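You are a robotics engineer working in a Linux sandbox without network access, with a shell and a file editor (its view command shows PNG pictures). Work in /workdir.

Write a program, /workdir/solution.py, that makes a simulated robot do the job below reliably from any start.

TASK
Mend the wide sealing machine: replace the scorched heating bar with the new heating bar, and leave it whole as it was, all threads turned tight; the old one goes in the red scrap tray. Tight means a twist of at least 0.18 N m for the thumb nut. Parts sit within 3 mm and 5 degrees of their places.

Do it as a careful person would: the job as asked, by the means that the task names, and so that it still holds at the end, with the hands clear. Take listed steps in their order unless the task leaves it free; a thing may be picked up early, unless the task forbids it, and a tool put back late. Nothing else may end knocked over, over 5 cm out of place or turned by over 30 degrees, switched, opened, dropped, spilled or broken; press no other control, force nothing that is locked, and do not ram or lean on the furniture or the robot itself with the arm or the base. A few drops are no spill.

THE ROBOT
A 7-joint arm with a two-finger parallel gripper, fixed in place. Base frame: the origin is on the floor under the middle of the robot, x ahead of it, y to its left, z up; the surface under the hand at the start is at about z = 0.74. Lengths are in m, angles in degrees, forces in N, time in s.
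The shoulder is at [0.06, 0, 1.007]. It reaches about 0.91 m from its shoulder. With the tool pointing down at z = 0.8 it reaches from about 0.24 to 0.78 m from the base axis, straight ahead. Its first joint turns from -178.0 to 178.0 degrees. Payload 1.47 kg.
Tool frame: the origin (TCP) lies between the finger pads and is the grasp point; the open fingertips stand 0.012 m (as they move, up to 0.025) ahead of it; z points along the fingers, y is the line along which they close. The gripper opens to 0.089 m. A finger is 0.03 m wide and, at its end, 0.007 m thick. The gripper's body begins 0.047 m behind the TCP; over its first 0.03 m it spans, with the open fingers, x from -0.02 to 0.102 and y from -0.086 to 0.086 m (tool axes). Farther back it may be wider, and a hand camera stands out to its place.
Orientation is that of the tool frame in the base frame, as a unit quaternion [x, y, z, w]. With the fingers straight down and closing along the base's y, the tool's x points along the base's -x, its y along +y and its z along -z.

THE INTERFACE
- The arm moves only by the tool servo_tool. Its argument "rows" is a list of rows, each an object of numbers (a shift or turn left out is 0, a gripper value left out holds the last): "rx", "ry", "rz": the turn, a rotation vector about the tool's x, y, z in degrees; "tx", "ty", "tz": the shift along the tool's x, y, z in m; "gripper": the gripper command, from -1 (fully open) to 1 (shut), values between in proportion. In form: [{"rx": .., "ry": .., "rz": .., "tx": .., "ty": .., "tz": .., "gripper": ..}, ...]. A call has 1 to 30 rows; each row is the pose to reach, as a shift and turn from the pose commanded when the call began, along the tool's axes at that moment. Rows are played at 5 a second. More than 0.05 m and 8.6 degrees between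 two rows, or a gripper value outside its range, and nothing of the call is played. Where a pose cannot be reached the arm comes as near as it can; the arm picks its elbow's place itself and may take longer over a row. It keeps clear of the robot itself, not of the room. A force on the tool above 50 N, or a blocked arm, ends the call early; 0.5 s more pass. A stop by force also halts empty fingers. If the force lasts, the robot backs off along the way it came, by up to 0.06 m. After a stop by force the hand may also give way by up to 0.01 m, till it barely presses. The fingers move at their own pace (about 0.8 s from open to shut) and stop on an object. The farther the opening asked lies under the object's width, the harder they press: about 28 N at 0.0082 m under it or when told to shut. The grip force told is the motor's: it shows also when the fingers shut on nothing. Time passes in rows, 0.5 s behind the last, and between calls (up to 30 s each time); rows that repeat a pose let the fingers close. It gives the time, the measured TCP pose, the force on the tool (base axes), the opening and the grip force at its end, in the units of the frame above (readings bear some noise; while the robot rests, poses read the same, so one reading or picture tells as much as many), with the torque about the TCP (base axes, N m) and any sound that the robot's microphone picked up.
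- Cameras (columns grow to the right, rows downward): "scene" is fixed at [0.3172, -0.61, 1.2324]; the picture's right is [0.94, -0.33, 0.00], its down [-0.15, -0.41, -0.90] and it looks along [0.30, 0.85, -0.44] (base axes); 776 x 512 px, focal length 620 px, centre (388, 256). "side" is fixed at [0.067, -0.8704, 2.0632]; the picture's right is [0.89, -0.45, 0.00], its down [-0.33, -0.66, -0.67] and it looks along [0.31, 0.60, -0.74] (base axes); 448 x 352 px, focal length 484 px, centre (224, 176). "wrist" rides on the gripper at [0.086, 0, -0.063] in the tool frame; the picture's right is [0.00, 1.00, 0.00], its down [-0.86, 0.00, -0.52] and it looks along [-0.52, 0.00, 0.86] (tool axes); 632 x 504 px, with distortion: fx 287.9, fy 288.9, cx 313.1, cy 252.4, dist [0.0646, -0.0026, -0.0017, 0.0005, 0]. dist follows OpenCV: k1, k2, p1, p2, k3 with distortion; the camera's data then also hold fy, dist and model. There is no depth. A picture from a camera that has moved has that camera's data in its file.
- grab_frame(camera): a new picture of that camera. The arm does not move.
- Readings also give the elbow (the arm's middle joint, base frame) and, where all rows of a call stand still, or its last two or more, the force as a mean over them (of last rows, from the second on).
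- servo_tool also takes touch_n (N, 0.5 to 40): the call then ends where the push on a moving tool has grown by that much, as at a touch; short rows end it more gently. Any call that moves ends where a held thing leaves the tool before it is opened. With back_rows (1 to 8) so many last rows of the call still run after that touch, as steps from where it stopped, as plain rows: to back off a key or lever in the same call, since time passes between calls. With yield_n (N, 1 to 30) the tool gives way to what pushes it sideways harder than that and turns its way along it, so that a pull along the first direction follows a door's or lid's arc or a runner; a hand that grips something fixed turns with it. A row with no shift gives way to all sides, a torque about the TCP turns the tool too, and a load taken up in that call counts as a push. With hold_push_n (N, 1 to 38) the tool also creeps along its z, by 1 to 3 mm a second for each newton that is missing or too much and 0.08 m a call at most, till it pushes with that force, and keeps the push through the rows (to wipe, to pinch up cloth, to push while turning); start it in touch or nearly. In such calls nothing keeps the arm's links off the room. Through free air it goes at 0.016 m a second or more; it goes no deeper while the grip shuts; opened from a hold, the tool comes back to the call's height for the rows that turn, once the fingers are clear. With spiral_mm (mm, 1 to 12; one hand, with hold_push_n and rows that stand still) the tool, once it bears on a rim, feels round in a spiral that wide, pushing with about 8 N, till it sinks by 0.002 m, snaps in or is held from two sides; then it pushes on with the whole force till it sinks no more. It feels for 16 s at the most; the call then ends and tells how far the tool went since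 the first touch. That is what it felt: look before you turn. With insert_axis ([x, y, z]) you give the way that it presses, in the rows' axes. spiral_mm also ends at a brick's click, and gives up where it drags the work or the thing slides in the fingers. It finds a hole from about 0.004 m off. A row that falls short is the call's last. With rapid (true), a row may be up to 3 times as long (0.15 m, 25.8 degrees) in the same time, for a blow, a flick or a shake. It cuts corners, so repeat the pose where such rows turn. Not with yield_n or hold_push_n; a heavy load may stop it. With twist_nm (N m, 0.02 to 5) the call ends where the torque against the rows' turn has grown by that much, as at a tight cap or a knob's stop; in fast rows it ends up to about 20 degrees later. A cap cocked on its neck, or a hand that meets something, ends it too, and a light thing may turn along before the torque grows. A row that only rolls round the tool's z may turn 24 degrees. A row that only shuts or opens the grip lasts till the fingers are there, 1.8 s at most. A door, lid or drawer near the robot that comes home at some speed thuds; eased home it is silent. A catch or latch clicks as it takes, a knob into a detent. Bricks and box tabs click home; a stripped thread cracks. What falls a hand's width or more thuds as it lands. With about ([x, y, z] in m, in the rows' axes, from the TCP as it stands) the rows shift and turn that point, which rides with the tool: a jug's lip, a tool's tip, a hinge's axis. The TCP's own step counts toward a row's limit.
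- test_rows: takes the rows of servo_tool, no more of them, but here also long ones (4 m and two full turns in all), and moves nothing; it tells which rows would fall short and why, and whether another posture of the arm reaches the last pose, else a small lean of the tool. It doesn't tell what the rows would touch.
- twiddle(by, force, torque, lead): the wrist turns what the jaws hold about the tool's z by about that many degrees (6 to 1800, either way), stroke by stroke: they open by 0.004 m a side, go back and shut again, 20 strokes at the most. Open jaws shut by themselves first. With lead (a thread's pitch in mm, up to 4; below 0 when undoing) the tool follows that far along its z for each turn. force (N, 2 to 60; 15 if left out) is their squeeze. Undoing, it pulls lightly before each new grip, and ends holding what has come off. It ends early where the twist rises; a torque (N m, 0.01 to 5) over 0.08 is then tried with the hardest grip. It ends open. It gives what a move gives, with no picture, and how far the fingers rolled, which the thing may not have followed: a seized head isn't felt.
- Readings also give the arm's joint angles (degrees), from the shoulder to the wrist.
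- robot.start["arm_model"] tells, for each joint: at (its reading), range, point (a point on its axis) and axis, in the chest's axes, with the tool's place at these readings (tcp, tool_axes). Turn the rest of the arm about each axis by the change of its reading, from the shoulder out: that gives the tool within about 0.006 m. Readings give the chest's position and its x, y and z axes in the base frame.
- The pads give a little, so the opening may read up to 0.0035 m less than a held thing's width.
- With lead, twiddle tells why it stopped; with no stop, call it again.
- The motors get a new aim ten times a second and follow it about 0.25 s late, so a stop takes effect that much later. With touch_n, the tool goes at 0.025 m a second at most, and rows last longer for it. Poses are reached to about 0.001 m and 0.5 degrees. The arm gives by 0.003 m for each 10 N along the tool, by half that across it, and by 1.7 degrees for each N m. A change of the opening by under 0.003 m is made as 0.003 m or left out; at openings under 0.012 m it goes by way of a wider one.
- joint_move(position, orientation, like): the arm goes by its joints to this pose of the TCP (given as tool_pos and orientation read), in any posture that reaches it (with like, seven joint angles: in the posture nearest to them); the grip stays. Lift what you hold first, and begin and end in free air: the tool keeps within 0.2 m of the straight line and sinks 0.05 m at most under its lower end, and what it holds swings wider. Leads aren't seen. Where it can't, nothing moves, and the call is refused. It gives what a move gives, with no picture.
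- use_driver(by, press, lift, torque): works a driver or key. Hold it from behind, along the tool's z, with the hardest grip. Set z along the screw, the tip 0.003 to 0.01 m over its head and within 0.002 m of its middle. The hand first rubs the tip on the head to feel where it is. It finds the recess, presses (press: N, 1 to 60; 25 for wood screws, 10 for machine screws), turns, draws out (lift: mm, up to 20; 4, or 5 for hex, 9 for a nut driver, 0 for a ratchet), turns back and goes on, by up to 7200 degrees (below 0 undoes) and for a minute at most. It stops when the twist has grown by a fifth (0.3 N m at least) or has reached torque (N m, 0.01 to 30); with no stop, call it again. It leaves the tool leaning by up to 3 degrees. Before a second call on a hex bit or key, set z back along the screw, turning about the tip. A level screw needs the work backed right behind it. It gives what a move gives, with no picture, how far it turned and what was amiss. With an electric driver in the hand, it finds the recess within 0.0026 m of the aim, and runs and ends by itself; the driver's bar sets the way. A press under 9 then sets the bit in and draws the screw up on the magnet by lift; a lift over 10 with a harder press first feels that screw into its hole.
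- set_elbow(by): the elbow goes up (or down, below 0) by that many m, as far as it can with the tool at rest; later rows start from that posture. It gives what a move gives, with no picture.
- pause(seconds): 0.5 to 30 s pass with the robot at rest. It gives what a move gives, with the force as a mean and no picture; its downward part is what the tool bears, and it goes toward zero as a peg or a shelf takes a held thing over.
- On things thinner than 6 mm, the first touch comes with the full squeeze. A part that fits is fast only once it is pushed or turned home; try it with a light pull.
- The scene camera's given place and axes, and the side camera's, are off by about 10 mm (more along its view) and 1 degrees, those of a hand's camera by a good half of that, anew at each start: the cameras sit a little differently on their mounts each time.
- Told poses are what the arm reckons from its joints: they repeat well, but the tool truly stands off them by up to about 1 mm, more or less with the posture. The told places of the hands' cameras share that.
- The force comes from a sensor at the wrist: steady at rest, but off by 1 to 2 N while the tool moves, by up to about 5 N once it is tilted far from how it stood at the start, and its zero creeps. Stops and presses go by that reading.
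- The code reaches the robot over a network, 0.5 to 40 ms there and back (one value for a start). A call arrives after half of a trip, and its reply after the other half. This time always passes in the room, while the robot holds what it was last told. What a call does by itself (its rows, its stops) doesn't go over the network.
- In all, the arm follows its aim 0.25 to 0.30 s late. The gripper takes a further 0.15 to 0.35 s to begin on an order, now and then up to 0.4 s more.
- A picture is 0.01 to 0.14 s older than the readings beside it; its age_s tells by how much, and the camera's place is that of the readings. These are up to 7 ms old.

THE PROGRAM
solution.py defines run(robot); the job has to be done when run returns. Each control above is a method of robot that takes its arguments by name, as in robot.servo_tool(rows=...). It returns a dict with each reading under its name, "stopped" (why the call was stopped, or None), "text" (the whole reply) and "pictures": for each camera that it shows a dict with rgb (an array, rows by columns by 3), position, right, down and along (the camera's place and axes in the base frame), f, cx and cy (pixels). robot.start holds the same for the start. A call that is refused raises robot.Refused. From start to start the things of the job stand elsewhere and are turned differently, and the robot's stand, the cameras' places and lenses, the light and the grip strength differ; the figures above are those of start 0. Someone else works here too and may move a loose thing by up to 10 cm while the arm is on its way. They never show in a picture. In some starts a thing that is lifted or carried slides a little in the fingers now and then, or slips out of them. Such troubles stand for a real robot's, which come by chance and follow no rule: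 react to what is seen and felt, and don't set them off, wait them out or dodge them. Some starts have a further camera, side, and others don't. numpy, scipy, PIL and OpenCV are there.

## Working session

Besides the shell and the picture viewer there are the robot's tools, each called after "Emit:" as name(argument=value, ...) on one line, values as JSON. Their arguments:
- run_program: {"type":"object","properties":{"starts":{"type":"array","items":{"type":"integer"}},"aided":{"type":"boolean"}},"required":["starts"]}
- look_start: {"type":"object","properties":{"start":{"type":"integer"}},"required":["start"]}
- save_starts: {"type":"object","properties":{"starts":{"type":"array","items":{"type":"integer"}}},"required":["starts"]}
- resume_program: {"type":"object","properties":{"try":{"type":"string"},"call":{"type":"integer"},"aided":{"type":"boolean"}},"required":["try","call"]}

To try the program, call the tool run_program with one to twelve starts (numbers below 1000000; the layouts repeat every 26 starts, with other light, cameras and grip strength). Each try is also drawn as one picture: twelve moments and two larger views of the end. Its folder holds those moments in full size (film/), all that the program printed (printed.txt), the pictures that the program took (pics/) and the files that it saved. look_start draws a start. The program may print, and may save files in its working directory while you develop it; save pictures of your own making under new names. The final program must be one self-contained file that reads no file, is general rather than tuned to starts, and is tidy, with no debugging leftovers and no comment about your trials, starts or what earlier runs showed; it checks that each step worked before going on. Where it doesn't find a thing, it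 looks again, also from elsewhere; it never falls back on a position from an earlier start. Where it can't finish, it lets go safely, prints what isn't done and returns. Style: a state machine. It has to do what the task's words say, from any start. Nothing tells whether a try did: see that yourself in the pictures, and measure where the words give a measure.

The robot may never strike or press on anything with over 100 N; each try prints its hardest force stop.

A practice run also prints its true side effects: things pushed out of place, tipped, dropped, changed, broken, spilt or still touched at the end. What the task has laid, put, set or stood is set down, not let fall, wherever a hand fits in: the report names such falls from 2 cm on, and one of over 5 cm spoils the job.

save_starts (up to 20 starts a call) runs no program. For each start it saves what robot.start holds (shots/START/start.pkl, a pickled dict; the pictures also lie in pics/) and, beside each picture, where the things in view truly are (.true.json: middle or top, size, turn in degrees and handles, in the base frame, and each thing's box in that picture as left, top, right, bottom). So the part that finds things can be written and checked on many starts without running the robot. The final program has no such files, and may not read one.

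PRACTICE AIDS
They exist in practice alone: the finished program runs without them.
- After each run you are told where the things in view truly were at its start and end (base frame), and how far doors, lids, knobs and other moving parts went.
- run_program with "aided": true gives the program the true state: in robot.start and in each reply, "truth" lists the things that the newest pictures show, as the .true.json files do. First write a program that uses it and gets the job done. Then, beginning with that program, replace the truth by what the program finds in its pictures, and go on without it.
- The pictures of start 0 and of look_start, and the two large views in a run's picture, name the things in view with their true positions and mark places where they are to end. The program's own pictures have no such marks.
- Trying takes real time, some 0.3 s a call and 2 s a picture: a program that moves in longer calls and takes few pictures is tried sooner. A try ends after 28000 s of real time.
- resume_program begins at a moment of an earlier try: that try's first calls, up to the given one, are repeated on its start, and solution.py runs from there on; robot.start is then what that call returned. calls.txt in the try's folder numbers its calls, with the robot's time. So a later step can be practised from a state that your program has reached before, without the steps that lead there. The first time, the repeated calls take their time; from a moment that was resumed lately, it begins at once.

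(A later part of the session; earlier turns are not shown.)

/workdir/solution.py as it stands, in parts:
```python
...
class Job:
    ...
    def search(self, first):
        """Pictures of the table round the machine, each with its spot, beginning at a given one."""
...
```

```bash
cd /workdir; python3 - <<'E'
import cv2,glob,numpy as np,re,collections
ims=[]
for s in range(250,260):
    im=cv2.imread(glob.glob(f'runs/03[56]_start{s}/film.png')[0])[400:600,960:1280]
    im=cv2.resize(im,None,fx=1.15,fy=1.15); cv2.putText(im,str(s),(300,22),0,0.8,(0,0,255),2); ims.append(im)
ims+= [np.zeros_like(ims[0])]*2
cv2.imwrite('v/m.png',np.vstack([np.hstack(ims[i:i+4]) for i in (0,4,8)]))
ev=collections.defaultdict(list); tq=[]
for f in sorted(glob.glob('runs/03[456]_start*/printed.txt')):
    for l in open(f):
        m=re.search(r'tight at ([\d.]+)',l)
        if m: tq.append(float(m[1]))
        elif not l.startswith('Done'): ev[l.split(': ')[1].strip()].append(f.split('start')[1][:3])
print(min(tq),max(tq),len(tq))
for k,v in ev.items(): print(k,len(v),len(set(v)),v)
E
md5sum solution.py runs/036_start259/solution.py runs/034_start234/solution.py; grep -n -E "open\(|pickle|truth|import " solution.py
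```

```text
0.32 0.5 52
the held thing has left the fingers 7 6 ['234', '241', '243', '245', '248', '255', '255']
the nut has slid in the fingers 5 4 ['235', '247', '247', '251', '259']
the new bar isn't home 2 2 ['241', '252']
a thumb nut has gone from its place 4 4 ['241', '246', '254', '255']
241b80edd8f899c350605d66134ae3be  solution.py
241b80edd8f899c350605d66134ae3be  runs/036_start259/solution.py
241b80edd8f899c350605d66134ae3be  runs/034_start234/solution.py
8:from collections import Counter
9:from contextlib import suppress
10:from dataclasses import dataclass, field, replace
11:from itertools import product
13:import cv2
14:import numpy as np
15:from scipy.ndimage import gaussian_filter1d
16:from scipy.optimize import least_squares
17:from scipy.spatial.transform import Rotation
```

View /workdir/v/m.png

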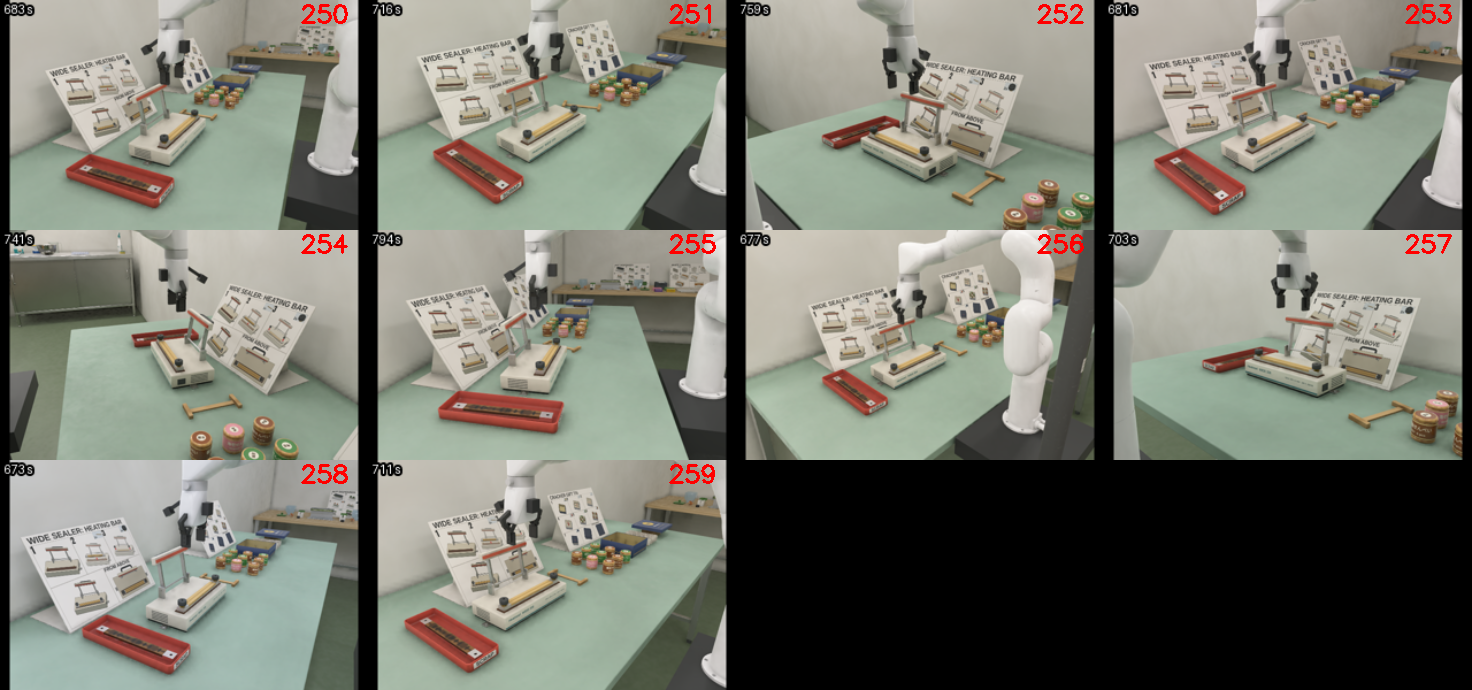

